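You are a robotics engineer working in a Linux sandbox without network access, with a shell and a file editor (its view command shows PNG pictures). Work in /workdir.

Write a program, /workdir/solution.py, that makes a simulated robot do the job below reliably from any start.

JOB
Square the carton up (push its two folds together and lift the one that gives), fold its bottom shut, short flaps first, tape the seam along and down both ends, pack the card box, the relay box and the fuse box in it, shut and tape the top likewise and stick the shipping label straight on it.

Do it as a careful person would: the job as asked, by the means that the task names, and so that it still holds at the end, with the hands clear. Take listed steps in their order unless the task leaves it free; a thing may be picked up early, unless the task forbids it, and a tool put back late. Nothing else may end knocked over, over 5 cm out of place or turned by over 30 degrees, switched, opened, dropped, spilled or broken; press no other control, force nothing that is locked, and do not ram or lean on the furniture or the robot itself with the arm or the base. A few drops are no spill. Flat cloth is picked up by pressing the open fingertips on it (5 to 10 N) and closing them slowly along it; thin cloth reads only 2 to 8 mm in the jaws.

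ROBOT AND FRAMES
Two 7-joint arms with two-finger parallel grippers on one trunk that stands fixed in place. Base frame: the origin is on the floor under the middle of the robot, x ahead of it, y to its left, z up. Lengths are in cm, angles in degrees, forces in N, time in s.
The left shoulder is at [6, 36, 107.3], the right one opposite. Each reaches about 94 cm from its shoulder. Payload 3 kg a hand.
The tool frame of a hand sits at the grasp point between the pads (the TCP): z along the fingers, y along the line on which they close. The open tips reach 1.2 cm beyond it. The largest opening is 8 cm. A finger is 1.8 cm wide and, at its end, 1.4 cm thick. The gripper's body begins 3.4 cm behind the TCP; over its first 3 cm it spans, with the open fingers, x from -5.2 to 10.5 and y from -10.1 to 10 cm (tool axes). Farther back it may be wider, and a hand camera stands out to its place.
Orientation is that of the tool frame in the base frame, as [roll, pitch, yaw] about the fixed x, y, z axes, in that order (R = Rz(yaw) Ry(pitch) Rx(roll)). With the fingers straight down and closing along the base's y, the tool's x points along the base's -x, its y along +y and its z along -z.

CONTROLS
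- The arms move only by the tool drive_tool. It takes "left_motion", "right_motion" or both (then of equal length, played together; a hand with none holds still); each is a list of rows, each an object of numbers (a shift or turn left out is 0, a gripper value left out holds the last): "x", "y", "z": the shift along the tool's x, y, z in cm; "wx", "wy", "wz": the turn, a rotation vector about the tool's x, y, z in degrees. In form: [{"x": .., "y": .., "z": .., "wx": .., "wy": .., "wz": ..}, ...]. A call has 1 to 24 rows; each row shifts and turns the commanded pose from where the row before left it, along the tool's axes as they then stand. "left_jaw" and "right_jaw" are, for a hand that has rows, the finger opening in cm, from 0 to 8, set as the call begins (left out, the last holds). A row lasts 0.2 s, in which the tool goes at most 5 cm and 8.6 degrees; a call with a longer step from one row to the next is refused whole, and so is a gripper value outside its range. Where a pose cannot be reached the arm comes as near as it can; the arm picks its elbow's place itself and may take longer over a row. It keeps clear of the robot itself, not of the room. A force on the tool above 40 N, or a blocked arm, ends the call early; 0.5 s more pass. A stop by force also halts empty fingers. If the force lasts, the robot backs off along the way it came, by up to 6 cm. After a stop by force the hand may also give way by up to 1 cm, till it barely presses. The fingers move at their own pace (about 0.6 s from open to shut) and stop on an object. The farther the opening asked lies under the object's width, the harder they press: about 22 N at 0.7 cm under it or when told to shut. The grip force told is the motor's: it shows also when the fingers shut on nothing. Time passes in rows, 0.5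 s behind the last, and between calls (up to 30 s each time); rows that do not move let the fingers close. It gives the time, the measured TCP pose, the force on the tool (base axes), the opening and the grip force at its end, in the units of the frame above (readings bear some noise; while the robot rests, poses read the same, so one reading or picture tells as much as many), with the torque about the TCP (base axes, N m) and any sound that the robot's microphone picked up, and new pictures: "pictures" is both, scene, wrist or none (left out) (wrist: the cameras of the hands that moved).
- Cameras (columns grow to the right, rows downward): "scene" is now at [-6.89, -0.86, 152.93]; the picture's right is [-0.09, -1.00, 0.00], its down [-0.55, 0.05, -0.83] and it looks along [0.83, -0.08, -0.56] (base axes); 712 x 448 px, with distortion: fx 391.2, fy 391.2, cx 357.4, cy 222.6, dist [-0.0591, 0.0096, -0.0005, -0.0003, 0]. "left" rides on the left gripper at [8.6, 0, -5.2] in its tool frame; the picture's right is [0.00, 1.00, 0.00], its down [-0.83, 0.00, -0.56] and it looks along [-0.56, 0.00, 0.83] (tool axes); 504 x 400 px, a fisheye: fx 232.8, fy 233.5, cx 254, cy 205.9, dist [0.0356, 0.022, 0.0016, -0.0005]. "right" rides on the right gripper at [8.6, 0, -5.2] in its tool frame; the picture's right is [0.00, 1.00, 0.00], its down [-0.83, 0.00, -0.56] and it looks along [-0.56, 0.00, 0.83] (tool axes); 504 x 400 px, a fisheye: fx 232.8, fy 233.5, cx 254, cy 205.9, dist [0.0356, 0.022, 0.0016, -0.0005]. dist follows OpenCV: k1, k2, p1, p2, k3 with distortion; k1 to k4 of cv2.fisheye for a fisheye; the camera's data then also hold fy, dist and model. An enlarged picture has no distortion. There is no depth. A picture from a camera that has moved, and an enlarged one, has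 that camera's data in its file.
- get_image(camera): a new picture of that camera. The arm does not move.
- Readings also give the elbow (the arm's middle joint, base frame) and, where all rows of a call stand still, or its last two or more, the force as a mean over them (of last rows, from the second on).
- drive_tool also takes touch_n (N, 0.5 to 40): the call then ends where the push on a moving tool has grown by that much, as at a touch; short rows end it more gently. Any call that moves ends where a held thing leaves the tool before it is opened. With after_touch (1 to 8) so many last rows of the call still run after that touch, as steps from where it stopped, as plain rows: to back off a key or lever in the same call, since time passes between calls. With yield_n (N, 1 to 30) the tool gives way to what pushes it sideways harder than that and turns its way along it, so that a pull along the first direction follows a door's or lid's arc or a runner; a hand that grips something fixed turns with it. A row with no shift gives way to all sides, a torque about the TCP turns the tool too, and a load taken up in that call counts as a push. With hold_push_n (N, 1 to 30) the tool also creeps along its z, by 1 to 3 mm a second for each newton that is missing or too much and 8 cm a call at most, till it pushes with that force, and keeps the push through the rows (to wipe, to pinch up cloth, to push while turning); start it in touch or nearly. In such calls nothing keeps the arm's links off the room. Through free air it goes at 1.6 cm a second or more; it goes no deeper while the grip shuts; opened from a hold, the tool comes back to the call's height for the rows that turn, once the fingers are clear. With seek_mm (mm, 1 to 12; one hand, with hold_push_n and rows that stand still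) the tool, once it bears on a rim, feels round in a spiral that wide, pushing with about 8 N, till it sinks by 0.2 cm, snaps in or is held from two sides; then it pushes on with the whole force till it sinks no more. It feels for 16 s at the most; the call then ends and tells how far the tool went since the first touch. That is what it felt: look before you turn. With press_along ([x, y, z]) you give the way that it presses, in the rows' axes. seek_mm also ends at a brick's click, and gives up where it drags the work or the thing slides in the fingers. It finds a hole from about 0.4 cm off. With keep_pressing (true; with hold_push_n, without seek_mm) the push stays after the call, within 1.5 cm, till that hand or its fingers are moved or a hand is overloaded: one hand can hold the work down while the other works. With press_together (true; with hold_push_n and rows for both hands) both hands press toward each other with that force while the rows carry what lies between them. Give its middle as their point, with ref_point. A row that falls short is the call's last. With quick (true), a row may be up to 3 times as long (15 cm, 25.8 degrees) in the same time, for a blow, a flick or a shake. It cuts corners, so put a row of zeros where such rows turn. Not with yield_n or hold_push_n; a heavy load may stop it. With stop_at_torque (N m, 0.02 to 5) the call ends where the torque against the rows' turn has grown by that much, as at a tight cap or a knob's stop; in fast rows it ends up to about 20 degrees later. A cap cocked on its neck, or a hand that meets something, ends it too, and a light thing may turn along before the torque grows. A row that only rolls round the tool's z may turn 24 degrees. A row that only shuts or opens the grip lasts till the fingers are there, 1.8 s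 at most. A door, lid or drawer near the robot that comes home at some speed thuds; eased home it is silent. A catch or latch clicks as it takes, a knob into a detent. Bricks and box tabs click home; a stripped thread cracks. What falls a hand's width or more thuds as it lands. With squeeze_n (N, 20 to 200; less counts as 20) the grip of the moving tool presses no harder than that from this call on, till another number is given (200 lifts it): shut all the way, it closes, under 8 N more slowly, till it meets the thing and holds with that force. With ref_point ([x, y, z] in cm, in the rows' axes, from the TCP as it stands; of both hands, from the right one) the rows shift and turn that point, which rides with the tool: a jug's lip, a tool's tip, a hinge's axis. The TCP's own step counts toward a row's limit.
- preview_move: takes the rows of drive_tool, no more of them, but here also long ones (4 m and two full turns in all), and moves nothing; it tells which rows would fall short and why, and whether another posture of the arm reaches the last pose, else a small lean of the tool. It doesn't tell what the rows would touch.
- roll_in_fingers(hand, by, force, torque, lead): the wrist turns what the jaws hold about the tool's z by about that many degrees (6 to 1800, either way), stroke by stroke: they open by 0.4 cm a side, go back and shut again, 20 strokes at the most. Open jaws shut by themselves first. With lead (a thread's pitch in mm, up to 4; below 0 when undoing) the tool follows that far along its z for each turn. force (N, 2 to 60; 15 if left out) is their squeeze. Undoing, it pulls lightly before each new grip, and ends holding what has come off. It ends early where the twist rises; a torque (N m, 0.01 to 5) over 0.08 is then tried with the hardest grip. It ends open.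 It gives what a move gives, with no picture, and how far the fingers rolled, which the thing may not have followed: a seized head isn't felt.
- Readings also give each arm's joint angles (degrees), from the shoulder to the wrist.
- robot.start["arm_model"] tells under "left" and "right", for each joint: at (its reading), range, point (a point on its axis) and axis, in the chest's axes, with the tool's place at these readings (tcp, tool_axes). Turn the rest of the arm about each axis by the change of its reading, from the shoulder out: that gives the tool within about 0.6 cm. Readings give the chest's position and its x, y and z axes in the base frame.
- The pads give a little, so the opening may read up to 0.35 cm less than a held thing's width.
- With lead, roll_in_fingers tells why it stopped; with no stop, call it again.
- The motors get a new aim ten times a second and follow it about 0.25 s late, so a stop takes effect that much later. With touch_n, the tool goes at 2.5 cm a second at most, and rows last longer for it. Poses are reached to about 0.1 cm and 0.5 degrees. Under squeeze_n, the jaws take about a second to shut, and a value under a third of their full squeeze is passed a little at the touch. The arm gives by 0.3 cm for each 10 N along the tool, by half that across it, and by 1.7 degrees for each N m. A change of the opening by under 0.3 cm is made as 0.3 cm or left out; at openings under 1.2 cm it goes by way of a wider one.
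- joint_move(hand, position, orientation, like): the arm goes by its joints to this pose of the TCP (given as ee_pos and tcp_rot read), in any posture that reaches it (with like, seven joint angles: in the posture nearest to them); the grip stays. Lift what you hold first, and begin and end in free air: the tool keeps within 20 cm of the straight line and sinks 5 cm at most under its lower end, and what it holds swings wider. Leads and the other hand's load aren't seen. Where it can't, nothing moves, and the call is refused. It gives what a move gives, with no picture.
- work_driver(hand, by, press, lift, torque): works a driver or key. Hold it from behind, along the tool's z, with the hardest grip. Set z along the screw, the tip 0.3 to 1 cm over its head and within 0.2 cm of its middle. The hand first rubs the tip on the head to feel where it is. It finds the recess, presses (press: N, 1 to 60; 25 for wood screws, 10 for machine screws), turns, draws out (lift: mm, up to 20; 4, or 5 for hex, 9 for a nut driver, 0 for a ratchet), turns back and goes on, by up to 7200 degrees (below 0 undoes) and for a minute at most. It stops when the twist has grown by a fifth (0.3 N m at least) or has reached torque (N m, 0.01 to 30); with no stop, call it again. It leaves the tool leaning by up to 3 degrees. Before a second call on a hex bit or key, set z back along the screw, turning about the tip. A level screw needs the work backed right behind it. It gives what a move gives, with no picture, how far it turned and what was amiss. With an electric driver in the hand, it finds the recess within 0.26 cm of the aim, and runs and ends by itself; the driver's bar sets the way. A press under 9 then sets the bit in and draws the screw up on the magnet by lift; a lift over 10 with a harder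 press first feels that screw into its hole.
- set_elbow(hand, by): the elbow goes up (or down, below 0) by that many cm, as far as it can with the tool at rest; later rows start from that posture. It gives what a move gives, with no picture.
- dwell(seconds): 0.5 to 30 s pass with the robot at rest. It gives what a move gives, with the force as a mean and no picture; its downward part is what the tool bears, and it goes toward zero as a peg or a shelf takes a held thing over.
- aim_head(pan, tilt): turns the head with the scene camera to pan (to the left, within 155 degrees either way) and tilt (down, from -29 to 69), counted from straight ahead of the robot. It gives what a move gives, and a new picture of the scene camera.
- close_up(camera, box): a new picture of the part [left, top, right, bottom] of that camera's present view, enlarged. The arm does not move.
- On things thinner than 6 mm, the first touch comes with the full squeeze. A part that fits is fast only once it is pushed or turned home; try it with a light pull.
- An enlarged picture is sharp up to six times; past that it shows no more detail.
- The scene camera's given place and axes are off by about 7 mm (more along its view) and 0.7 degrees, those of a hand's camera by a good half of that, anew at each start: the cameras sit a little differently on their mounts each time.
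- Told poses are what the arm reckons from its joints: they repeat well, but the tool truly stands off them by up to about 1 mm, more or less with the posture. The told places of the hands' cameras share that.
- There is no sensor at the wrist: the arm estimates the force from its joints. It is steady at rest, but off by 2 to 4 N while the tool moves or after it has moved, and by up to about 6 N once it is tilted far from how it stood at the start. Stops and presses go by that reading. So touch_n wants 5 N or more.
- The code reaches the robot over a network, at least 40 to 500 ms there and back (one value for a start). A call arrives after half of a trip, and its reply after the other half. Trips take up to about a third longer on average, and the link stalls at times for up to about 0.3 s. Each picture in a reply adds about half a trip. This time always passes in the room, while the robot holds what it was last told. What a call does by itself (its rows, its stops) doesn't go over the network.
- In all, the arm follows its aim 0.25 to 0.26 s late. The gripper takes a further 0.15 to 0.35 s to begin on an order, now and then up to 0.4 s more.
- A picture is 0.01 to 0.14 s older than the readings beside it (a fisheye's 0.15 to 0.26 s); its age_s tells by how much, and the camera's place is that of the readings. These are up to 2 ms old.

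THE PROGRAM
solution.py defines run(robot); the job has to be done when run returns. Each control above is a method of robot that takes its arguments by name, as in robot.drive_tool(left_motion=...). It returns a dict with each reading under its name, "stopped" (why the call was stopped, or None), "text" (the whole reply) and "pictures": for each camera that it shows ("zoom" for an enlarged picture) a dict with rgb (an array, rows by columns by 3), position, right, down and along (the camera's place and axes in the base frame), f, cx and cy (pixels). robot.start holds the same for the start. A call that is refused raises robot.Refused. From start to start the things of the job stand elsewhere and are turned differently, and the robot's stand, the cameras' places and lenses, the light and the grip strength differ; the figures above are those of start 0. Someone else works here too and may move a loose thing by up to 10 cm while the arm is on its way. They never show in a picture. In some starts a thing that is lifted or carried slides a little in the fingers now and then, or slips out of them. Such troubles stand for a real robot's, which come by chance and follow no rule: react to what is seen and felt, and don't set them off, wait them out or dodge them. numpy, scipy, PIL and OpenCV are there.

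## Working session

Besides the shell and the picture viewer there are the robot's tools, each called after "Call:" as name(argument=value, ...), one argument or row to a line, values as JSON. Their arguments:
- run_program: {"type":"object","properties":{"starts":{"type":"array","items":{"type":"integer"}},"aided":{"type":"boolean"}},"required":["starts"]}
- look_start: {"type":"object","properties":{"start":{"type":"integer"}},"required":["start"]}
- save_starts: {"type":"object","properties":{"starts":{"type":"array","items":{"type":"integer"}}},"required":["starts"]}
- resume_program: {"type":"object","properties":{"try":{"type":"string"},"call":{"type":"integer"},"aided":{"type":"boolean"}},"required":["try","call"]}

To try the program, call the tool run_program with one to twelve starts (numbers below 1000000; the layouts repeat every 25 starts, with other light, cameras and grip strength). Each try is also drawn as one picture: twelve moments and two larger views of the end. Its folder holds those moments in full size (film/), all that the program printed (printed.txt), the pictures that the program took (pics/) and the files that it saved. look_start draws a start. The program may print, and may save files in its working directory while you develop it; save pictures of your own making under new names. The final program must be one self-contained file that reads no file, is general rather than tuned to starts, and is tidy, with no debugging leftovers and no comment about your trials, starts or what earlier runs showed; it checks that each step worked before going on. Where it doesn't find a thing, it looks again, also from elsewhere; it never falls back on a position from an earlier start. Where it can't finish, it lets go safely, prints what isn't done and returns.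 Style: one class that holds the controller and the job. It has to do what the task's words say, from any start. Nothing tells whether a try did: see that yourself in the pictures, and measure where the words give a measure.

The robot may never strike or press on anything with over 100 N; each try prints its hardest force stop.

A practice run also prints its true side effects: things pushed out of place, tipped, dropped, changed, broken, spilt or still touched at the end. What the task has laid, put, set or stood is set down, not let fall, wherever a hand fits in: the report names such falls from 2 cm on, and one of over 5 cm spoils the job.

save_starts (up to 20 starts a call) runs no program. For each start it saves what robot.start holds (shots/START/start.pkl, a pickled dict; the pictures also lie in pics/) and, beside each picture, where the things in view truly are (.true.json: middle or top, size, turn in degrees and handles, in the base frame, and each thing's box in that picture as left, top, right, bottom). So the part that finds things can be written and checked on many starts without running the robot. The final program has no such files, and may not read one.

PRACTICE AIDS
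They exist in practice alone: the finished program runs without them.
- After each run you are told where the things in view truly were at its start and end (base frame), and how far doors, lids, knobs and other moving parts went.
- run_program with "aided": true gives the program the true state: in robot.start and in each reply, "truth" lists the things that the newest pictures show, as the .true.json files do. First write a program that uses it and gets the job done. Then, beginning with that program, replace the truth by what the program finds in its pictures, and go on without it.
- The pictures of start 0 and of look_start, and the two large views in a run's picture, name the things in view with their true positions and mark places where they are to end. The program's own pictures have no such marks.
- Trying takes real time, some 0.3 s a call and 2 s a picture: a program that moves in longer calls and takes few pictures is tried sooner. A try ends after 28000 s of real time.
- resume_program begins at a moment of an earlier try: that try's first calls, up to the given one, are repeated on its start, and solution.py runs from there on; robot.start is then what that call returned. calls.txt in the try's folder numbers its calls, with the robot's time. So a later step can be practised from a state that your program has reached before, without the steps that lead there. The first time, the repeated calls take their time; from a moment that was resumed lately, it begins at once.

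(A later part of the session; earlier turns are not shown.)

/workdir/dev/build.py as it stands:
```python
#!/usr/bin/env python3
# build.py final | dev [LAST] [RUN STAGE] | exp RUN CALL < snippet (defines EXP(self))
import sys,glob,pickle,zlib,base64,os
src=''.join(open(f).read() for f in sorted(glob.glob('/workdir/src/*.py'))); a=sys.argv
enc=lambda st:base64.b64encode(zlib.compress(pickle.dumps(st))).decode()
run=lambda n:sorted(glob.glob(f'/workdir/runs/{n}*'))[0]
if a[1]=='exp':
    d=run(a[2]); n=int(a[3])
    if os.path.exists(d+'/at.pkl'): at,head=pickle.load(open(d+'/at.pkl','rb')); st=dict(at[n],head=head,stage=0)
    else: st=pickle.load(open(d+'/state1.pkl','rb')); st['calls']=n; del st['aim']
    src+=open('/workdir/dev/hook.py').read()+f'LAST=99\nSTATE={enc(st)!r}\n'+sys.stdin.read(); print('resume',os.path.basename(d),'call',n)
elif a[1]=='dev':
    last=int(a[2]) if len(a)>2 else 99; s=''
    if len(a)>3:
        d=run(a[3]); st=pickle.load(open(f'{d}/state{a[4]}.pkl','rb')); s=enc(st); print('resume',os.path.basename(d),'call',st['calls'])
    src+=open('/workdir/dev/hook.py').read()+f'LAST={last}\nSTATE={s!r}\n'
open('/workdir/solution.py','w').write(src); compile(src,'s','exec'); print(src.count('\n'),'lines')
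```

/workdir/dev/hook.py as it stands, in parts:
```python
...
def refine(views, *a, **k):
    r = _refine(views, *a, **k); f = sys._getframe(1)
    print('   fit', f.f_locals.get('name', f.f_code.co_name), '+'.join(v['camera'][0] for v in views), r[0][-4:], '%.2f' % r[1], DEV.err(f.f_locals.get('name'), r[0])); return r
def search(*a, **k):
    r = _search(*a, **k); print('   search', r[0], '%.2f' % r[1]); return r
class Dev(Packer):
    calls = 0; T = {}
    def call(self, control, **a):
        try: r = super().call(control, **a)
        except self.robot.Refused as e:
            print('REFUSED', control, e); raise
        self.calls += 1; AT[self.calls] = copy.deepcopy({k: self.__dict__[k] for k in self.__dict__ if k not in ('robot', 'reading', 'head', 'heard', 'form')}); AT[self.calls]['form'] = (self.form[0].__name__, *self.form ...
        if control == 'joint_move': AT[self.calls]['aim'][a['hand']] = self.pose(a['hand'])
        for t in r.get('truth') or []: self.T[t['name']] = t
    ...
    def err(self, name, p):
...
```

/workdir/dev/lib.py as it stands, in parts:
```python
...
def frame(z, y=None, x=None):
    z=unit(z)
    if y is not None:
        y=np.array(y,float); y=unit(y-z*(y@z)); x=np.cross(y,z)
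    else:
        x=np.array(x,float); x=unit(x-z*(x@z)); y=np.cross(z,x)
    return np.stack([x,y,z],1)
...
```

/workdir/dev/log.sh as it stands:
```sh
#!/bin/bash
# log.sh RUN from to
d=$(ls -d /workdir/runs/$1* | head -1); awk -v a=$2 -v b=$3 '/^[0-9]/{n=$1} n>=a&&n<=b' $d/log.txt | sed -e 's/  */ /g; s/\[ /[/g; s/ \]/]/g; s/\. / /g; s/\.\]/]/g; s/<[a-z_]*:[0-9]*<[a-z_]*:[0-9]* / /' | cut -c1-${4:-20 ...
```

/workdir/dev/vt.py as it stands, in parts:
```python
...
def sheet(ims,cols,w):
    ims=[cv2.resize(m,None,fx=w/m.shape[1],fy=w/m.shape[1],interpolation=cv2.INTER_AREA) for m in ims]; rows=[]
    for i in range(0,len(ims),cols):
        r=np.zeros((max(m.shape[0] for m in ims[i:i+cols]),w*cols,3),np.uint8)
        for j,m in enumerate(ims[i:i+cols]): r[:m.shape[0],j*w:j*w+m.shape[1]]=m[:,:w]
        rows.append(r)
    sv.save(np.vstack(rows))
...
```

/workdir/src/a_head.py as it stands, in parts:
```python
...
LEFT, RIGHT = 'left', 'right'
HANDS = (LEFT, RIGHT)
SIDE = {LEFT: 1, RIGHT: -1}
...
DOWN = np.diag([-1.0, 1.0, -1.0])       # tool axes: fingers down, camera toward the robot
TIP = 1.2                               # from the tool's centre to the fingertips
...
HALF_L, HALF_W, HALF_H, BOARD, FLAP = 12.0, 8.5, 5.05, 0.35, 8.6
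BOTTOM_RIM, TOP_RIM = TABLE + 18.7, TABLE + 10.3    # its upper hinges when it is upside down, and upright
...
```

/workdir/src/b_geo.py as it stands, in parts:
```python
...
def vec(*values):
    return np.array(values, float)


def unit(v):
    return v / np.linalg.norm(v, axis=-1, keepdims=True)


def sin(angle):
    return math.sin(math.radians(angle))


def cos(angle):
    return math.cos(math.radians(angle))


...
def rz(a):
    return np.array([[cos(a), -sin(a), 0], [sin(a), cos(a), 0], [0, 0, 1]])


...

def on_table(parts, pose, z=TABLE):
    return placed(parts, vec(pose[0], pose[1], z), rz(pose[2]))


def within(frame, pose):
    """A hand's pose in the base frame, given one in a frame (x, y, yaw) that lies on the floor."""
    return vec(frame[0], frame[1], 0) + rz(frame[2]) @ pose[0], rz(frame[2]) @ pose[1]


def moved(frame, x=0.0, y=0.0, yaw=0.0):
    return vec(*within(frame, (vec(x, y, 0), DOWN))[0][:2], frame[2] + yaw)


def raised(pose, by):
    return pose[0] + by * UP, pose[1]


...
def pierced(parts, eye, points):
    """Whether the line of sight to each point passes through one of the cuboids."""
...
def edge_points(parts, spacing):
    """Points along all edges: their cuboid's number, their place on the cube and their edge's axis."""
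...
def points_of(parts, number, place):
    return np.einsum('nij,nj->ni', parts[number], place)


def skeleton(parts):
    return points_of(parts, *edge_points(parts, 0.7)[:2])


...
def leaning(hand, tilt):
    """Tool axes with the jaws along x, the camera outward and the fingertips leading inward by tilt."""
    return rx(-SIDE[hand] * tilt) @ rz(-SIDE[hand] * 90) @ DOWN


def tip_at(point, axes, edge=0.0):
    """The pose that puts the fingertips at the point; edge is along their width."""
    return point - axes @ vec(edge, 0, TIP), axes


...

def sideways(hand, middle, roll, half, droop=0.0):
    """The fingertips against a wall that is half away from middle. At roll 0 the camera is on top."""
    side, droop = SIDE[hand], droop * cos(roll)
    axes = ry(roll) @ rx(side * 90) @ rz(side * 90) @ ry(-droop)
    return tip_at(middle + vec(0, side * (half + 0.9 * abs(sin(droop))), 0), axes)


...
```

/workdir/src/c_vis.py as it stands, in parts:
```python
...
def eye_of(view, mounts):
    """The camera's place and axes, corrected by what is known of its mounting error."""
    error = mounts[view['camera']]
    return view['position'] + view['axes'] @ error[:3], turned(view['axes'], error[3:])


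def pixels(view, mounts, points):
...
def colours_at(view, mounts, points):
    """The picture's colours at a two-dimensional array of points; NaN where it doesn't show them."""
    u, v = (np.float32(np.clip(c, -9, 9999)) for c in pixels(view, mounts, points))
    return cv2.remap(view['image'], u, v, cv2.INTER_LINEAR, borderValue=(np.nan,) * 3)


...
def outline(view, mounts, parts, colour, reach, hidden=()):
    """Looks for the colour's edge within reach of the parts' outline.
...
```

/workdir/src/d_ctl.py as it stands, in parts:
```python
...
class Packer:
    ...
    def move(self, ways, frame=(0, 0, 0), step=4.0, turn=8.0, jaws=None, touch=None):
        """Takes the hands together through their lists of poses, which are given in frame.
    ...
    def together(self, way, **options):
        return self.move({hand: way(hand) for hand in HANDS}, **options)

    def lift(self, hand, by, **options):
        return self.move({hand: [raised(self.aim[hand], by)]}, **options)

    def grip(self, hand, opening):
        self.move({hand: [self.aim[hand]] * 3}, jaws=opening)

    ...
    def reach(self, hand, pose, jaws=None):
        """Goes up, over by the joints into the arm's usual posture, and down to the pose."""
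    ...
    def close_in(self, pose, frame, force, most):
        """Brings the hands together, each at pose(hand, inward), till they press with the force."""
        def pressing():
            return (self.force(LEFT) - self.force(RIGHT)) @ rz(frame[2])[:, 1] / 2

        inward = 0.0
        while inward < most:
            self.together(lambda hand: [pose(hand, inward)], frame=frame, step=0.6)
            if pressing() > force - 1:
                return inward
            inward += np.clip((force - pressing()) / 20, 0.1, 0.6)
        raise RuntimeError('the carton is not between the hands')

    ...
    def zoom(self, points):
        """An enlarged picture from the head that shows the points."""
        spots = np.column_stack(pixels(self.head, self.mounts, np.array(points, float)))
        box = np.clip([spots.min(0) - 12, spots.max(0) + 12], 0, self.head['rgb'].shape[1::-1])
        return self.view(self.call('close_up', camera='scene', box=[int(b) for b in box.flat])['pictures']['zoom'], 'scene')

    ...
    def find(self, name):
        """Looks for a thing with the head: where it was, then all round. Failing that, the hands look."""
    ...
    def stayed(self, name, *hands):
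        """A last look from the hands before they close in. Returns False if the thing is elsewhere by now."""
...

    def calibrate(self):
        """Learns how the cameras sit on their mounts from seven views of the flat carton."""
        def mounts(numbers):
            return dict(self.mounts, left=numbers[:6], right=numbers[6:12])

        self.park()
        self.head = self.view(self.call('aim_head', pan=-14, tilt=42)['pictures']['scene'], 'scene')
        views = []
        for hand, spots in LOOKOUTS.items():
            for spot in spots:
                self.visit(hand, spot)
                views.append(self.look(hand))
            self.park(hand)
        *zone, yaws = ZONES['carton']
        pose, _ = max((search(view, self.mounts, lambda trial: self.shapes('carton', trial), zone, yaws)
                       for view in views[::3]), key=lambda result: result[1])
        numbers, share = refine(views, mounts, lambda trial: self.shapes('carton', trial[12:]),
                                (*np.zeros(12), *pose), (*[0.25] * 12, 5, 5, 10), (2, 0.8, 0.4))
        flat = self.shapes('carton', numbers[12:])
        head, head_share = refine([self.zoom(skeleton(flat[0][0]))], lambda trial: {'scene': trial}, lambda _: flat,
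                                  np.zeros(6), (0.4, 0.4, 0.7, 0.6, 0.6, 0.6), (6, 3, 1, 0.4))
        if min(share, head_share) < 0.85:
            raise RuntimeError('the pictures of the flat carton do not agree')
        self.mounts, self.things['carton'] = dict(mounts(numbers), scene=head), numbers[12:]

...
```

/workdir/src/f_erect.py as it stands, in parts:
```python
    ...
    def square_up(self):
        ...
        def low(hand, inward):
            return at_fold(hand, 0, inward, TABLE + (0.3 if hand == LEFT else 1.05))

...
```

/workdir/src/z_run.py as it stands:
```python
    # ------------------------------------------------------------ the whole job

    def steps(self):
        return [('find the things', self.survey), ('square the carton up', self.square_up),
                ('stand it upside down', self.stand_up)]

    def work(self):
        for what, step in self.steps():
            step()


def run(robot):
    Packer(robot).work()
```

```bash
cd /workdir; cut -c1-260 runs/039_start10/printed.txt | head -50; ls runs/039_start10/pics runs/039_start10/film; cat dev/kin.py | head -60
```

```text
card box 5.32 27.9 [ 0.5 -0.3 -3.2]
[([70.5, -13.9, 98.7], 90.0, 20)] [48.4, 41.5, -14.0, 77.7, 15.4, 37.1, 116.7]
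STOP stopped in row 10 (left hand): the arm was blocked (hand on something outside); the commanded pose is now the measured one
   > the left wrist leant on something, up to 53 N
[ 1.6  0.9 -1.6] [ 70.76 -13.98  82.14]
STOP stopped in row 4 (left hand): the arm was blocked (hand on something outside); the commanded pose is now the measured one
   > the left wrist leant on something, up to 45 N
0.6 [ 0.5  1.3 -2.5]
STOP stopped in row 4 (left hand): the arm was blocked (hand on something outside); the commanded pose is now the measured one
   > the left wrist leant on something, up to 45 N
0.2 [ 0.6  0.6 -2.2]
   > the left wrist leant on something, up to 11 N
   > the left wrist leant on something, up to 11 N
[([72.3, -13.6, 76.5], 90.0, 0)] -1 [([66.8, -5.4, 79.2], 0.0, 90)]
[ 1.7  0.6 -0.1]
[-1.4 -1.4  1.2]
[([76.6, -13.7, 76.5], 92.0, 0)] -1 [([67.1, -5.3, 79.2], 0.0, 90)]
relay box 4.7 27.9 [-1.1 -0.7 -2.2]
[([67.1, -14.2, 99.2], 90.0, 0)] [45.3, 45.9, -13.4, 64.1, 25.2, 63.5, 116.6]
[ 0.4  0.  -1.2] [ 67.04 -14.29  78.33]
0.6 [ 1.3 -0.1 -0.2]
0.2 [-0.6 -0.4 -0.3]
   > the left forearm leant on something, up to 6 N
   > the left forearm leant on something, up to 5 N
[([67.0, -14.2, 75.8], 90.0, 0)] -1 [([67.1, -5.3, 79.2], 0.0, 90)]
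   > left hand out of reach, approached as far as the arm can: row 5 (row 5: joint 7 at its end (1 is at the shoulder); short by 1.8 cm and 4.0 degrees)
fuse box 3.16 0.1 [ -5.5   0.5 -35.2]
[([78.7, 22.1, 75.6], -5.0, 0)] [71.3, 68.6, -75.1, 60.5, 79.7, 84.7, 103.1]
[0.6 1.1 0.6] [ 67.22 -14.22  81.68]
0.6 [ 0.8 -0.5  0. ]
0.2 [0.6 0.8 1.9]
[([78.7, 22.1, 75.6], -5.0, 0)] -1 [([67.1, -5.3, 79.2], 0.0, 90)]
runs/039_start10/film:
00_481s.png
01_512s.png
02_522s.png
03_538s.png
04_553s.png
05_563s.png
06_575s.png
07_590s.png
08_609s.png
09_622s.png
10_624s.png
11_624s.png

runs/039_start10/pics:
275_scene.json
275_scene.png
282_left.json
282_left.png
282_scene.json
282_scene.png
286_left.json
286_left.png
287_left.json
287_left.png
287_scene.json
287_scene.png
293_left.json
293_left.png
293_scene.json
293_scene.png
299_left.json
299_left.png
299_scene.json
299_scene.png
303_left.json
303_left.png
304_left.json
304_left.png
304_scene.json
304_scene.png
311_left.json
311_left.png
311_scene.json
311_scene.png
315_left.json
315_left.png
316_left.json
316_left.png
316_scene.json
316_scene.png
317_left.json
317_left.png
317_scene.json
317_scene.png
import sys; sys.path.insert(0,'/workdir/dev')
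from lib import *
import pickle
AM=pickle.load(open('/workdir/shots/0/start.pkl','rb'))['arm_model']; CH=V(0,0,107.3)
def rv(a,t):
    K=np.array([[0,-a[2],a[1]],[a[2],0,-a[0]],[-a[1],a[0],0]]); return np.eye(3)+math.sin(t)*K+(1-math.cos(t))*K@K
def fk(h,q):
    m=AM[h]; R=np.eye(3); t=np.zeros(3); pts=[];ax=[]
    for i in range(7):
        a=unit(m['axis'][i]); p=np.array(m['point'][i]); pts.append(R@p+t+CH); ax.append(R@a)
        Q=rv(a,math.radians(q[i]-m['at'][i])); t=t+R@(p-Q@p); R=R@Q
    return R@np.array(m['tcp'])+t+CH, R@np.array(m['tool_axes']).T, np.array(pts), np.array(ax)
def ik(h,p,R,q0=None,it=150,null=.15):
    m=AM[h]; lo,hi=np.array(m['range']).T; q=np.array(m['at'] if q0 is None else q0,float); mid=(lo+hi)/2
    for k in range(it):
        pp,RR,pts,ax=fk(h,q); e=np.r_[p-pp,20*Rot.from_matrix(R@RR.T).as_rotvec()]
        J=np.vstack([np.cross(ax,pp-pts).T,20*ax.T]); Jp=J.T@np.linalg.inv(J@J.T+4*np.eye(6))
        s=(q-mid)/((hi-lo)/2); g=-s**7*(null if k<it-30 else 0)
        dq=np.degrees(Jp@e+(np.eye(7)-np.linalg.pinv(J)@J)@g); dq*=min(1,8/max(1e-9,abs(dq).max())); q=np.clip(q+dq,lo,hi)
        if abs(dq).max()<.01 and np.linalg.norm(e)<.02: break
    pp,RR,pts,ax=fk(h,q); return q,np.linalg.norm(p-pp),ang(R,RR),pts
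def show(h,ways,q=None,n=6,tag=''):
    q=np.array(AM[h]['at'] if q is None else q,float)
    for p,R in ways:
        p0,R0=fk(h,q)[:2]; r=Rot.from_matrix(R0.T@R).as_rotvec()
        for j in range(1,n+1): q,e,a,pts=ik(h,p0+(np.array(p)-p0)*j/n,R0@Rot.from_rotvec(r*j/n).as_matrix(),q,it=60 if j<n else 150)
        print(tag,h[0],np.round(p,0),'q',np.round(q).astype(int),'err %.1f %.0f'%(e,a),'elb',np.round(pts[3]).astype(int),'wr',np.round(pts[4]).astype(int))
    return q
```

```bash
cd /workdir; python3 dev/sheet.py 039 3 500 '286_left.png' '287_scene.png' '304_left.png' '304_scene.png' '311_left.png' '316_scene.png'; cat dev/sheet.py
```

```text
import sys,cv2,glob,numpy as np,os
# sheet.py RUN cols width name...   (names: prefixes in pics/ or film/)
run=sys.argv[1]; 
if run=='last': run=max(glob.glob('/workdir/runs/*'),key=os.path.getmtime)
else: run=glob.glob(f'/workdir/runs/{run}*')[0]
cols=int(sys.argv[2]); w=int(sys.argv[3]); fs=[]
for n in sys.argv[4:]:
    if n.startswith('f'): fs+=sorted(glob.glob(f'{run}/film/{n[1:]}*.png'))
    else: fs+=[f for f in sorted(glob.glob(f'{run}/pics/{n}*.png')) if not os.path.basename(f).startswith('000') or n.startswith('000')]
ims=[]
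for f in fs:
    m=cv2.imread(f); s=w/m.shape[1]; m=cv2.resize(m,None,fx=s,fy=s,interpolation=cv2.INTER_AREA if s<1 else cv2.INTER_CUBIC)
    cv2.putText(m,os.path.basename(f)[:-4],(3,14),0,0.5,(0,255,255),1); ims.append(m)
rows=[]
for i in range(0,len(ims),cols):
    h=max(m.shape[0] for m in ims[i:i+cols]); r=np.zeros((h,w*cols,3),np.uint8)
    for j,m in enumerate(ims[i:i+cols]): r[:m.shape[0],j*w:j*w+m.shape[1]]=m[:,:w]
    rows.append(r)
cv2.imwrite('/workdir/pics/s.png',np.vstack(rows)); print(run,len(ims))Traceback (most recent call last):
  File "/workdir/dev/sheet.py", line 19, in <module>
    cv2.imwrite('/workdir/pics/s.png',np.vstack(rows)); print(run,len(ims))
                                      ~~~~~~~~~^^^^^^
    return _nx.concatenate(arrs, 0, dtype=dtype, casting=casting)
           ~~~~~~~~~~~~~~~^^^^^^^^^^^^^^^^^^^^^^^^^^^^^^^^^^^^^^^
ValueError: need at least one array to concatenate
```

View /workdir/pics/s.png

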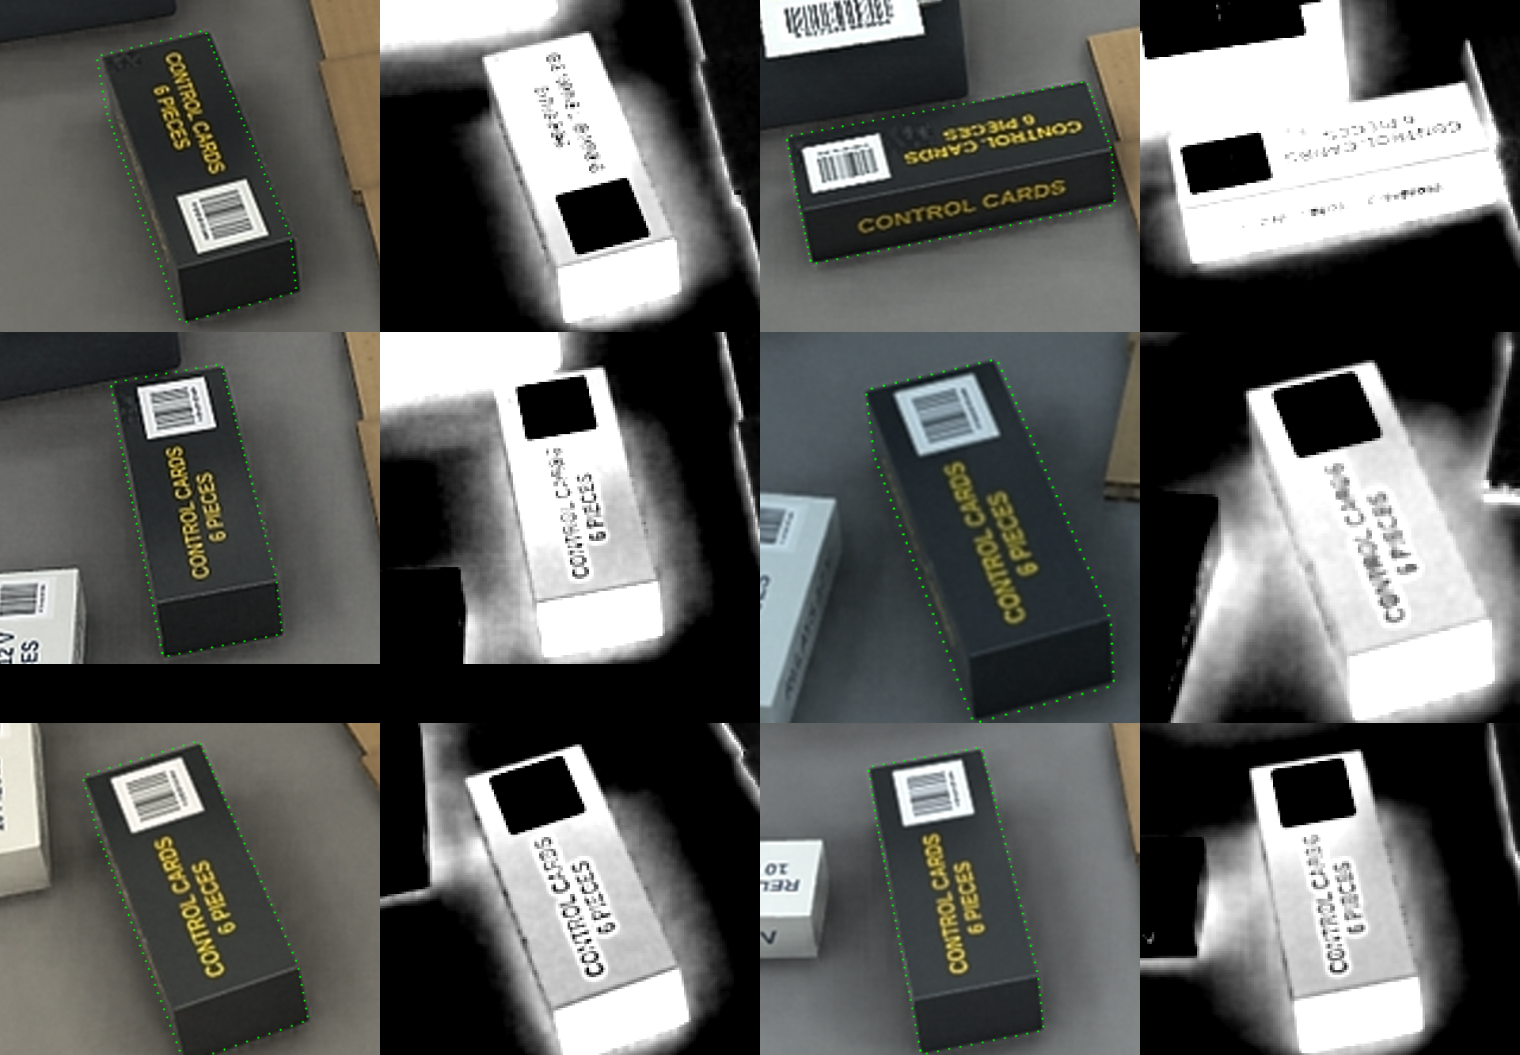

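```bash
cd /workdir; python3 dev/sheet.py 039 3 500 286_left 287_scene 304_left 304_scene 311_left 316_scene
```

```text
/workdir/runs/039_start10 6
```

View /workdir/pics/s.png

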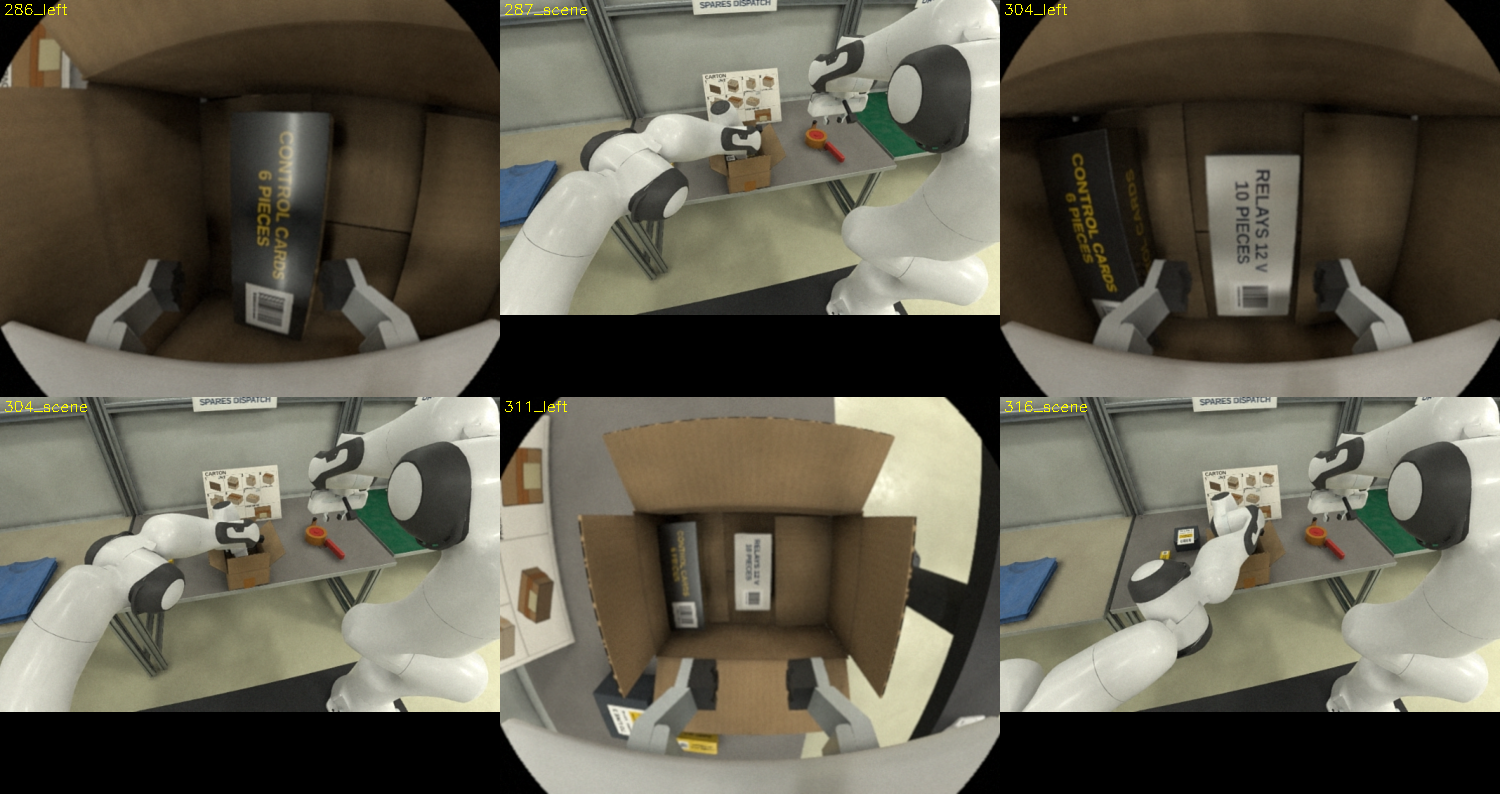

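```bash
cd /workdir; python3 - <<'E'
import re
def sub(f,a,b,n=1):
    s=open(f).read(); assert s.count(a)>=1,(f,a); open(f,'w').write(s.replace(a,b) if n==0 else s.replace(a,b,n))
sub('src/f_erect.py',"(0.3 if hand == LEFT else 1.05)","(0.3 if hand == LEFT else 0.8)")
sub('src/d_ctl.py',"""        inward = 0.0
        while inward < most:
            self.together(lambda hand: [pose(hand, inward)], frame=frame, step=0.6)
            if pressing() > force - 1:
                return inward
            inward += np.clip((force - pressing()) / 20, 0.1, 0.6)""","""        inward, goal = 0.0, pressing() + force
        while inward < most:
            self.together(lambda hand: [pose(hand, inward)], frame=frame, step=0.6)
            if pressing() > goal - 1:
                return inward
            inward += np.clip((goal - pressing()) / 20, 0.1, 0.6)""")
sub('src/d_ctl.py',"""    def calibrate(self):""","""    def approach(self, name, poses, jaws):
        \"\"\"Brings the hands to their poses in a thing's frame, anew if it has been moved. Returns that frame.\"\"\"
        for _ in range(4):
            for hand, pose in poses.items():
                self.reach(hand, within(self.things[name], pose), jaws)
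            if self.stayed(name, *poses):
                return self.things[name]
        raise RuntimeError(f'the {name} does not stay in its place')

    def expect(self, rim, flaps):
        \"\"\"Checks that each flap has left its old place and shows at its new angle.\"\"\"
        old, self.form = self.form, (standing_carton, rim, flaps)
        self.find('carton')
        before, after = old[0](self.things['carton'], *old[1:]), self.carton(self.things['carton'])
        view = self.zoom(skeleton(np.vstack([before, after])))
        for parts, others, there in ((before, after, False), (after, before, True)):
            for part in parts:
                points = np.vstack([skeleton(part[None] * (size, size, size, 1)) for size in (0.3, 0.55, 0.8)])
                points = points[~pierced(grown(others, 0.5), eye_of(view, self.mounts)[0], points)]
                if len(points) > 12:
                    brown = np.nanmean(likeness(colours_at(view, self.mounts, points[None]), 'brown'))
                    if (brown > 0.5) != there:
                        raise RuntimeError('a flap is not as it should be')

    def calibrate(self):""")
sub('src/b_geo.py',"""def on_table(""","""def grown(parts, margin):
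    return parts * (1 + margin * vec(1, 1, 1, 0) / np.linalg.norm(parts, axis=1, keepdims=True))


def on_table(""")
sub('src/b_geo.py',"""def sideways(""","""def beside(hand, x, y, z, tilt):
    \"\"\"The fingertips y out from the seam on the hand's own side, in the carton's frame.\"\"\"
    return tip_at(vec(x, SIDE[hand] * y, z), leaning(hand, tilt))


def on_flap(hand, rim, angle, tilt, x, radius):
    \"\"\"The fingertips on the outside of a long flap that is folded in by the angle.\"\"\"
    out = BOARD / 2 + 0.9 * abs(cos(angle + tilt))
    y = HALF_W + BOARD / 2 - radius * sin(angle) + out * cos(angle)
    return beside(hand, x, y, rim + radius * cos(angle) + out * sin(angle), tilt)


def sideways(""")
sub('src/z_run.py',"self.stand_up)]","""self.stand_up), ('fold the short bottom flaps', self.fold_short_flaps),
                ('turn the carton lengthwise', self.spin), ('fold the long bottom flaps', self.fold_long_flaps)]""")
E
cat > src/g_fold.py <<'E'

    # ------------------------------------------------------------ folding the bottom

    def fold_short_flaps(self):
        """Folds both short flaps far past flat with the inner fingers, since they spring back by nearly half."""
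        def fork(hand, inward, up):
            place = vec(SIDE[hand] * (HALF_L + 5.5 - inward), 0, BOTTOM_RIM - BOARD + up + TIP)
            return place, rz(-90) @ DOWN

        carton = self.approach('carton', {hand: fork(hand, -5, 14) for hand in HANDS}, 8)
        way = (-3, 6.5), (2, 6), (3, 3.5), (3.3, -3.6), (2, -3.6), (3.3, -3.6), (3.3, 5), (0, 14)
        self.together(lambda hand: [fork(hand, *station) for station in way], frame=carton, step=1)
        self.expect(BOTTOM_RIM, (0, 92, 0, 92))

    def spin(self):
        """Turns the carton by a long flap till its seam points away from the robot."""
        grasp = vec(0, -HALF_W - BOARD / 2, BOTTOM_RIM + FLAP - 1.3), DOWN
        carton = self.approach('carton', {RIGHT: raised(grasp, 6)}, 4)
        self.move({RIGHT: [grasp]}, carton, step=1.5)
        self.grip(RIGHT, 0)
        self.move({RIGHT: [within(station, grasp) for station in np.linspace(carton, self.bench, 18)]}, turn=6)
        self.things['carton'] = self.bench
        self.grip(RIGHT, 4)
        self.lift(RIGHT, 6)
        self.find('carton')
        if (abs(self.things['carton'] - self.bench) > (2, 3, 8)).any():
            raise RuntimeError('the carton has not followed the hand')

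    def fold_long_flaps(self):
        """Presses both long flaps flat, so that they stay about half shut."""
        def pushing(hand, angle):
            return on_flap(hand, BOTTOM_RIM, angle, 35, 0, 5.5)

        carton = self.approach('carton', {hand: raised(pushing(hand, -50), 10) for hand in HANDS}, 6)
        angles = -50, -10, 10, 25, 40, 54, 65, 80, 90, 95, 80, 65, 50, 35, 20, -10
        self.together(lambda hand: [pushing(hand, angle) for angle in angles], frame=carton, step=1.5)
        self.expect(BOTTOM_RIM, (47, 90, 47, 90))
E
cat >> dev/hook.py <<'E'
_likeness = likeness
def likeness(rgb, colour):
    r = _likeness(rgb, colour); f = sys._getframe(1)
    if f.f_code.co_name == 'expect': print('   flap', f.f_locals['there'], r.size, '%.2f' % np.nanmean(r))
    return r
E
python3 dev/build.py dev 99 047 3
```

```text
resume 047_start0 call 155
1072 lines
```

Call:
resume_program(
  try="047_start0",
  call=155,
  aided=true,
)

```text
start 0: the program ran to its end; ended at 383 s after 53 calls; force stops 0; side effects: none; picture: runs/049_start0/film.png
truly, at the start (base frame, cm): card box middle [64.8, 27.5, 75.8], turned 29.0 degrees; carton inside top [72.0, -17.6, 82.8], turned -99.0 degrees; relay box middle [69.8, 1.3, 75.4], turned -180.0 degrees; fuse box middle [68.4, 10.9, 75.6], turned 76.0 degrees; shipping label middle [84.0, 4.9, 81.5], turned -79.0 degrees; carton back bottom flap middle [64.4, -33.5, 75.2], turned to 0.0 degrees (shut 90.0, open 0.0); carton front bottom flap middle [67.1, -16.8, 74.2], turned to 0.0 degrees (shut 90.0, open 0.0); carton right bottom flap middle [64.2, -37.0, 74.5], turned to -0.0 degrees (shut 90.0, open 0.0); carton left bottom flap middle [68.1, -13.3, 74.9], turned to 0.0 degrees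 (shut 90.0, open 0.0); carton back wall middle [73.6, -35.0, 75.2], turned to 178.0 degrees (shut 90.0, open 0.0); carton left wall middle [77.0, -14.8, 74.9], turned to 2.0 degrees (shut 90.0, open 0.0); label feeder middle [86.5, 5.4, 77.7], turned -79.0 degrees
truly, at the end (base frame, cm): carton middle [68.8, -11.5, 87.6], turned 173.0 degrees; card box middle [64.8, 27.5, 75.8], turned 29.0 degrees; carton inside top [67.8, -20.1, 92.1], turned 173.0 degrees; relay box middle [74.4, 21.0, 75.4], turned -180.0 degrees; fuse box middle [62.5, 14.9, 75.6], turned 0.0 degrees; shipping label middle [84.0, 4.9, 81.5], turned -79.0 degrees; carton back bottom flap middle [67.1, -25.9, 95.9], turned to 42.3 degrees (shut 90.0, open 0.0)
truly, parts that move: carton back bottom flap turns from 90 (shut) to 0 (open) degrees: 0 at the start, -0.3 to 64.7 on the way, 42.3 at the end; carton front bottom flap turns from 90 (shut) to 0 (open) degrees: 0 at the start, 0 to 63.2 on the way, 42.1 at the end; carton right bottom flap turns from 90 (shut) to 0 (open) degrees: -0 at the start, -0 to 140.4 on the way, 86.7 at the end; carton left bottom flap turns from 90 (shut) to 0 (open) degrees: 0 at the start, 0 to 138.8 on the way, 86.7 at the end; carton back wall turns from 90 (shut) to 0 (open) degrees: 178 at the start, 46.2 to 178 on the way, 90.1 at the end; carton left wall turns from 90 (shut) to 0 (open) degrees: 2 at the start, 2 to 133.8 on the way, 89.9 at the end; carton right wall turns from 90 (shut) to 0 (open) degrees: 2 at the start, 2 to 133.8 on the way, 89.9 at the end; carton right top flap turns from 90 (shut) to 0 (open) degrees: 0 at the start, 0 to 0 on the way, -0 at the end
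   fit carton l+r [ 67.56 -19.99  89.55] 0.93 err [-0.1  0.  -0.4]
   fit carton s [ 67.58 -20.14  89.33] 0.90 err [ 0.  -0.1 -0.7]
   flap False 122 0.00
== 3 fold the short bottom flaps: call 171 t 314 real 21 bw=91 lb=84 bb=-0 fb=0 rb=84 lw=89 rw=89 lt=0 bt=0 ft=1 rt=-0
   fit carton r [ 67.57 -19.9   90.08] 0.85 err [-0.   0.1  0.1]
   fit carton s [ 67.52 -20.03  -6.43] 0.67 err [-0.7 -0.  -0.4]
== 4 turn the carton lengthwise: call 183 t 337 real 20 bw=92 lb=84 bb=-0 fb=0 rb=84 lw=88 rw=88 lt=0 bt=-0 ft=1 rt=-0
   fit carton l+r [ 67.71 -20.07  -7.3 ] 0.49 err [-0.5 -0.1 -1.3]
   fit carton s [ 67.52 -20.04  -6.42] 0.74 err [-0.7 -0.  -0.4]
   fit carton s [ 67.64 -20.15  -7.2 ] 0.65 err [-0.1 -0.  -0.2]
   flap False 198 0.01
   flap False 52 0.42
   flap True 24 0.98
   flap True 24 0.96
== 5 fold the long bottom flaps: call 208 t 382 real 32 bw=90 lb=87 bb=42 fb=42 rb=87 lw=90 rw=90 lt=0 bt=1 ft=1 rt=-0
```

```bash
cd /workdir; python3 - <<'E'
s=open('dev/hook.py').read()
s=s.replace("""DEV.err(f.f_locals.get('name'), r[0])); return r""","""DEV.err(f.f_locals.get('name'), r[0]))
    mounts = a[0](r[0]) if callable(a[0]) else a[0]; hidden = a[5] if len(a) > 5 else ()
    for j, v in enumerate(views):
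        im = np.ascontiguousarray(v['rgb'][..., ::-1])
        for parts, colour in a[1](r[0]):
            eye, axes = eye_of(v, mounts); number, place, axis = edge_points(parts, 0.5); pts = points_of(parts, number, place)
            nrm = unit(np.cross(parts[number, :, axis], pts - eye)); A, B = (pierced(parts, eye, pts + sd * 0.01 * nrm) for sd in (1, -1))
            for P, col in ((pts[A != B], (0, 0, 255)), (points_of(parts, *outline(v, mounts, parts, colour, 0.3, hidden)[:2]), (0, 255, 0))):
                for u, w in zip(*pixels(v, mounts, P)): cv2.circle(im, (int(np.clip(u, -9, 9999)), int(np.clip(w, -9, 9999))), 1, col, -1)
        cv2.imwrite('fit%03d_%d.jpg' % (DEV.calls, j), im)
    return r""")
open('dev/hook.py','w').write(s)
s=open('dev/sheet.py').read()
s=s.replace("    if n.startswith('f'): fs+=","    if n.startswith('fit'): fs+=sorted(glob.glob(f'{run}/{n}*.jpg'))\n    elif n.startswith('f'): fs+=")
open('dev/sheet.py','w').write(s)
E
python3 dev/build.py dev 99 049 4
```

```text
resume 049_start0 call 171
1082 lines
```

Call:
resume_program(
  try="049_start0",
  call=171,
  aided=true,
)

```text
start 0: the program ran to its end; ended at 381 s after 37 calls; force stops 0; side effects: none; picture: runs/050_start0/film.png
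truly, at the start (base frame, cm): card box middle [64.8, 27.5, 75.8], turned 29.0 degrees; carton inside top [72.0, -17.6, 82.8], turned -99.0 degrees; relay box middle [69.8, 1.3, 75.4], turned -180.0 degrees; fuse box middle [68.4, 10.9, 75.6], turned 76.0 degrees; shipping label middle [84.0, 4.9, 81.5], turned -79.0 degrees; carton back bottom flap middle [64.4, -33.5, 75.2], turned to 0.0 degrees (shut 90.0, open 0.0); carton front bottom flap middle [67.1, -16.8, 74.2], turned to 0.0 degrees (shut 90.0, open 0.0); carton right bottom flap middle [64.2, -37.0, 74.5], turned to -0.0 degrees (shut 90.0, open 0.0); carton left bottom flap middle [68.1, -13.3, 74.9], turned to 0.0 degrees (shut 90.0, open 0.0); carton back wall middle [73.6, -35.0, 75.2], turned to 178.0 degrees (shut 90.0, open 0.0); carton left wall middle [77.0, -14.8, 74.9], turned to 2.0 degrees (shut 90.0, open 0.0); label feeder middle [86.5, 5.4, 77.7], turned -79.0 degrees
truly, at the end (base frame, cm): carton middle [68.7, -11.3, 87.6], turned 174.0 degrees; card box middle [64.8, 27.5, 75.8], turned 29.0 degrees; carton inside top [67.8, -20.0, 92.1], turned 174.0 degrees; relay box middle [74.4, 21.0, 75.4], turned -180.0 degrees; fuse box middle [62.5, 14.9, 75.6], turned 0.0 degrees; shipping label middle [84.0, 4.9, 81.5], turned -79.0 degrees; carton back bottom flap middle [67.1, -25.7, 95.9], turned to 42.2 degrees (shut 90.0, open 0.0)
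truly, parts that move: carton back bottom flap turns from 90 (shut) to 0 (open) degrees: 0 at the start, -0.3 to 63.4 on the way, 42.2 at the end; carton front bottom flap turns from 90 (shut) to 0 (open) degrees: 0 at the start, 0 to 63.9 on the way, 42.4 at the end; carton right bottom flap turns from 90 (shut) to 0 (open) degrees: -0 at the start, -0 to 140.4 on the way, 87 at the end; carton left bottom flap turns from 90 (shut) to 0 (open) degrees: 0 at the start, 0 to 138.8 on the way, 87 at the end; carton back wall turns from 90 (shut) to 0 (open) degrees: 178 at the start, 89.9 to 178 on the way, 90.4 at the end; carton left wall turns from 90 (shut) to 0 (open) degrees: 2 at the start, 2 to 90.1 on the way, 89.6 at the end; carton right wall turns from 90 (shut) to 0 (open) degrees: 90.1 at the start, 87.7 to 90.1 on the way, 89.6 at the end; carton left top flap turns from 90 (shut) to 0 (open) degrees: 0 at the start, 0 to 0 on the way, 0 at the end
   fit carton r [ 67.59 -19.96  90.01] 0.88 err [0. 0. 0.]
   fit carton s [ 67.5  -19.95  -6.28] 0.75 err [-0.6 -0.  -0.3]
== 4 turn the carton lengthwise: call 183 t 337 real 20 bw=92 bb=-0 rb=84 lb=84 fb=0 lw=88 rw=88 bt=0 rt=-0 lt=0 ft=1
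   fit carton l+r [ 67.67 -19.99  -7.12] 0.49 err [-0.4 -0.1 -1.1]
   fit carton s [ 67.49 -19.96  -6.28] 0.75 err [-0.6 -0.  -0.3]
   fit carton s [ 67.58 -19.97  -6.9 ] 0.63 err [-0.2 -0.  -0.9]
   flap False 199 0.02
   flap False 51 0.45
   flap True 24 0.98
   flap True 24 0.97
== 5 fold the long bottom flaps: call 208 t 380 real 31 bw=90 bb=42 rb=87 lb=87 fb=42 lw=90 rw=90 bt=0 rt=-0 lt=0 ft=1
```

```bash
cd /workdir; dev/log.sh 049 156 208 190; python3 dev/sheet.py 050 3 500 fit; grep -n "def path" -A25 dev/lib.py | head -40; cut -c1-200 runs/022_start10/printed.txt
```

```text
156 j reach:568 l [67.8 2.5 110.3] F[-0 -1 -2] M[0.04, 0.0, -0.1] w6.97
157 d reach:575 l [67.8 2.5 107.5] F[1 0 -2] M[0.0, 0.18, 0.11] w7.97
158 j reach:568 r [67.2 -42.4 110.3] F[2 -0 0] M[0.08, 0.0, 0.07] w7.01
159 d reach:575 r [67.2 -42.5 107.5] F[0 0 1] M[0.01, -0.01, 0.17] w8.00
164 d fold_short_flaps:962 l [67.6 -6 91.2] F[3 -3 4] M[-0.2, 0.18, 0.1] w8.00 | r [67.5 -34 91.1] F[1 2 5] M[0.32, -0.02, 0.1] w8.00
165 d fold_short_flaps:962 l [67.7 -2.5 107.6] F[1 -0 -2] M[0.08, 0.04, 0.09] w7.97 | r [67.4 -37.5 107.6] F[0 1 0] M[-0.11, -0.03, 0.1] w8.00
166 d reach:566 l [67.7 -2.5 110.3] F[-0 -1 -1] M[0.09, 0.0, 0.2] w7.97
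167 j reach:568 l [42 52 110.3] F[-0 -1 -0] M[0.2, -0.17, 0.14] w7.97
168 d reach:566 r [67.4 -37.5 110.4] F[0 1 0] M[-0.08, -0.02, 0.11] w8.00
169 j reach:568 r [42 -60 110.3] F[0 3 1] M[-0.45, 0.11, 0.18] w8.00
172 j reach:568 r [76.2 -20.3 110.2] F[2 1 1] M[-0.28, 0.15, 0.06] w8.00
173 d reach:575 r [76.3 -20.3 106] F[0 0 1] M[-0.13, 0.23, 0.24] w4.00
176 d spin:969 r [76.3 -19.9 100] F[0 1 0] M[-0.3, 0.1, 0.15] w4.00
177 d grip:552<spin:970 r [76.3 -19.9 100] F[-0 1 0] M[-0.3, 0.1, 0.2] w0.34
178 d spin:971 r [66.8 -28.6 100] F[3 1 1] M[-0.15, 0.05, 0.34] w0.34
179 d grip:552<spin:973 r [66.8 -28.6 100] F[4 1 2] M[-0.19, 0.22, 0.27] w4.03
180 d lift:549<spin:974 r [66.8 -28.6 106.1] F[3 -0 -1] M[0.04, 0.35, 0.2] w4.03
181 d reach:566 r [66.8 -28.6 110.3] F[1 2 -0] M[-0.2, 0.08, 0.11] w4.03
182 j reach:568 r [42 -60 110.3] F[1 4 0] M[-0.39, 0.23, 0.11] w4.03
184 j reach:568 l [69.1 -5.9 110.3] F[2 0 -0] M[-0.24, 0.25, 0.05] w7.97
185 d reach:575 l [69.1 -5.8 106.4] F[1 -2 -2] M[-0.17, 0.27, 0.1] w5.95
186 j reach:568 r [65.9 -34.3 110.3] F[2 3 2] M[-0.44, 0.5, 0.34] w4.03
187 d reach:575 r [65.9 -34.3 106.4] F[1 2 1] M[-0.27, 0.42, 0.2] w6.04
192 d reach:566 l [69.2 -5.8 110.2] F[0 -2 -2] M[-0.03, 0.18, 0.04] w5.95
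193 j reach:568 l [42 52 110.3] F[1 -2 0] M[0.23, 0.1, 0.05] w5.95
194 d reach:566 r [66 -34.2 110.2] F[0 2 1] M[-0.53, 0.32, 0.25] w6.04
195 j reach:568 r [42 -60 110.3] F[2 1 0] M[-0.03, 0.04, 0.37] w6.04
197 j reach:568 l [69.1 -5.9 110.3] F[-0 -2 -1] M[-0.09, 0.0, 0.15] w5.95
198 d reach:575 l [69.2 -5.8 106.4] F[0 -0 -1] M[-0.1, -0.02, 0.13] w5.95
199 j reach:568 r [65.9 -34.1 110.2] F[1 1 3] M[-0.27, 0.4, 0.11] w6.04
200 d reach:575 r [66 -34.2 106.4] F[1 3 2] M[-0.55, 0.45, 0.12] w6.04
201 d fold_long_flaps:986 l [68 -15.5 96.4] F[2 1 -0] M[0.01, 0.11, -0.02] w5.92 | r [67.1 -24.6 96.4] F[3 3 3] M[-0.54, 0.27, 0.12] w6.04
202 d fold_long_flaps:986 l [68.8 -8.8 98.9] F[-0 -1 -2] M[-0.13, 0.11, 0.17] w5.95 | r [66.3 -31.2 98.9] F[2 5 1] M[-0.65, 0.35, 0.31] w6.04
203 d reach:566 l [68.8 -8.8 107.7] F[2 -1 -2] M[-0.16, 0.22, 0.05] w5.95
204 j reach:568 l [41.9 52 110] F[1 0 -1] M[-0.1, 0.19, 0.18] w5.95
205 d reach:566 r [66.2 -31.3 107.7] F[2 3 -1] M[-0.4, 0.31, 0.33] w6.04
206 j reach:568 r [42 -60 110] F[1 2 1] M[-0.3, 0.25, 0.16] w6.04
/workdir/runs/050_start0 6
32:    def path(s,step=4,rot=8,jaw=None,**kw):
33-        ways={h:kw.pop(h) for h in (L,R_) if h in kw}
34-        ways={h:[(s.cmd[h][0] if w[0] is None else np.array(w[0],float),w[1]) for w in ws] for h,ws in ways.items()}
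35-        n=max(len(w) for w in ways.values()); P={h:[s.cmd[h]] for h in ways}
36-        for i in range(n):
37-            tg={}
38-            for h,w in ways.items():
39-                p,R=w[min(i,len(w)-1)]; tg[h]=(p,P[h][-1][1] if R is None else R)
40-            k=max(max(1,math.ceil(max(np.linalg.norm(tg[h][0]-P[h][-1][0])/step,ang(tg[h][1],P[h][-1][1])/rot)-1e-6)) for h in ways)
41-            for h in ways:
42-                p0,R0=P[h][-1]; rv=Rot.from_matrix(R0.T@tg[h][1]).as_rotvec()
43-                for j in range(1,k+1): P[h].append((p0+(tg[h][0]-p0)*j/k,R0@Rot.from_rotvec(rv*j/k).as_matrix()))
44-        N=len(next(iter(P.values())))-1; pic=kw.pop('pictures',None)
45-        for i in range(0,N,24):
46-            a={}
47-            for h in ways:
48-                rows=[]
49-                for j in range(i,min(N,i+24)):
50-                    (p0,R0),(p1,R1)=P[h][j],P[h][j+1]; l=R0.T@(p1-p0); w=np.degrees(Rot.from_matrix(R0.T@R1).as_rotvec())
51-                    rows.append(dict(zip(('x','y','z','wx','wy','wz'),map(float,[*l,*w]))))
52-                a[h+'_motion']=rows
53-                if jaw and h in jaw: a[h+'_jaw']=jaw[h]
54-            if pic and i+24>=N: a['pictures']=pic
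55-            s.note(s.r.drive_tool(**a,**kw)); s.snd=getattr(s,'snd','')+heard(s)+'|'
56-            if s.last['stopped']:
57-                print('STOP',s.last['stopped'])
(3.3, -1) [2.3 1.7 4.4] [1.5 0.2 5.6] bw=90 bb=1 fb=1 lb=115 rb=114 lw=90 rw=90 bt=1 lt=
[1.6 1.5 3.9] [ 1.  -0.3  5.6]
(3, 5) [ 1.3  1.1 -2.8] [ 0.6 -0.1 -1.3] bw=90 bb=1 fb=1 lb=80 rb=76 lw=90 rw=90 bt=1 lt=0 
(3.3, -1) [1.4 1.5 5.6] [ 0.  -1.3  7. ] bw=90 bb=1 fb=1 lb=116 rb=114 lw=90 rw=90 bt=1 lt=
[0.9 1.1 5.4] [ 0.1 -0.9  6.1]
(3, 5) [ 0.5  0.6 -1.8] [ 0.2  0.3 -1.1] bw=90 bb=1 fb=1 lb=80 rb=76 lw=90 rw=90 bt=1 lt=0 
bw=90 bb=1 fb=1 lb=80 rb=76 lw=90 rw=90 bt=1 lt=0 
(3.3, -3.6) [-0.4 -1.3  4.3] [0.7 3.  4.1] bw=90 bb=1 fb=1 lb=150 rb=148 lw=90 rw=90 bt=1 lt=
(2.8, -3.6) [ 1.4 -5.1  0.5] [0.4 6.2 0.8] bw=90 bb=1 fb=1 lb=156 rb=154 lw=90 rw=90 bt=1 lt=
(2.3, -3.6) [ 1.5 -5.9 -1.9] [ 0.1  6.  -1. ] bw=90 bb=1 fb=1 lb=170 rb=158 lw=90 rw=90 bt=1 lt=
(2, -3.6) [-0.5 -5.  -2.5] [ 0.7  5.6 -2. ] bw=90 bb=1 fb=1 lb=172 rb=164 lw=90 rw=90 bt=1 lt=
(3.3, 5) [ 0.4 -0.4 -1.9] [ 0.2  0.6 -1.3] bw=90 bb=1 fb=1 lb=97 rb=92 lw=90 rw=90 bt=1 lt=0 
```

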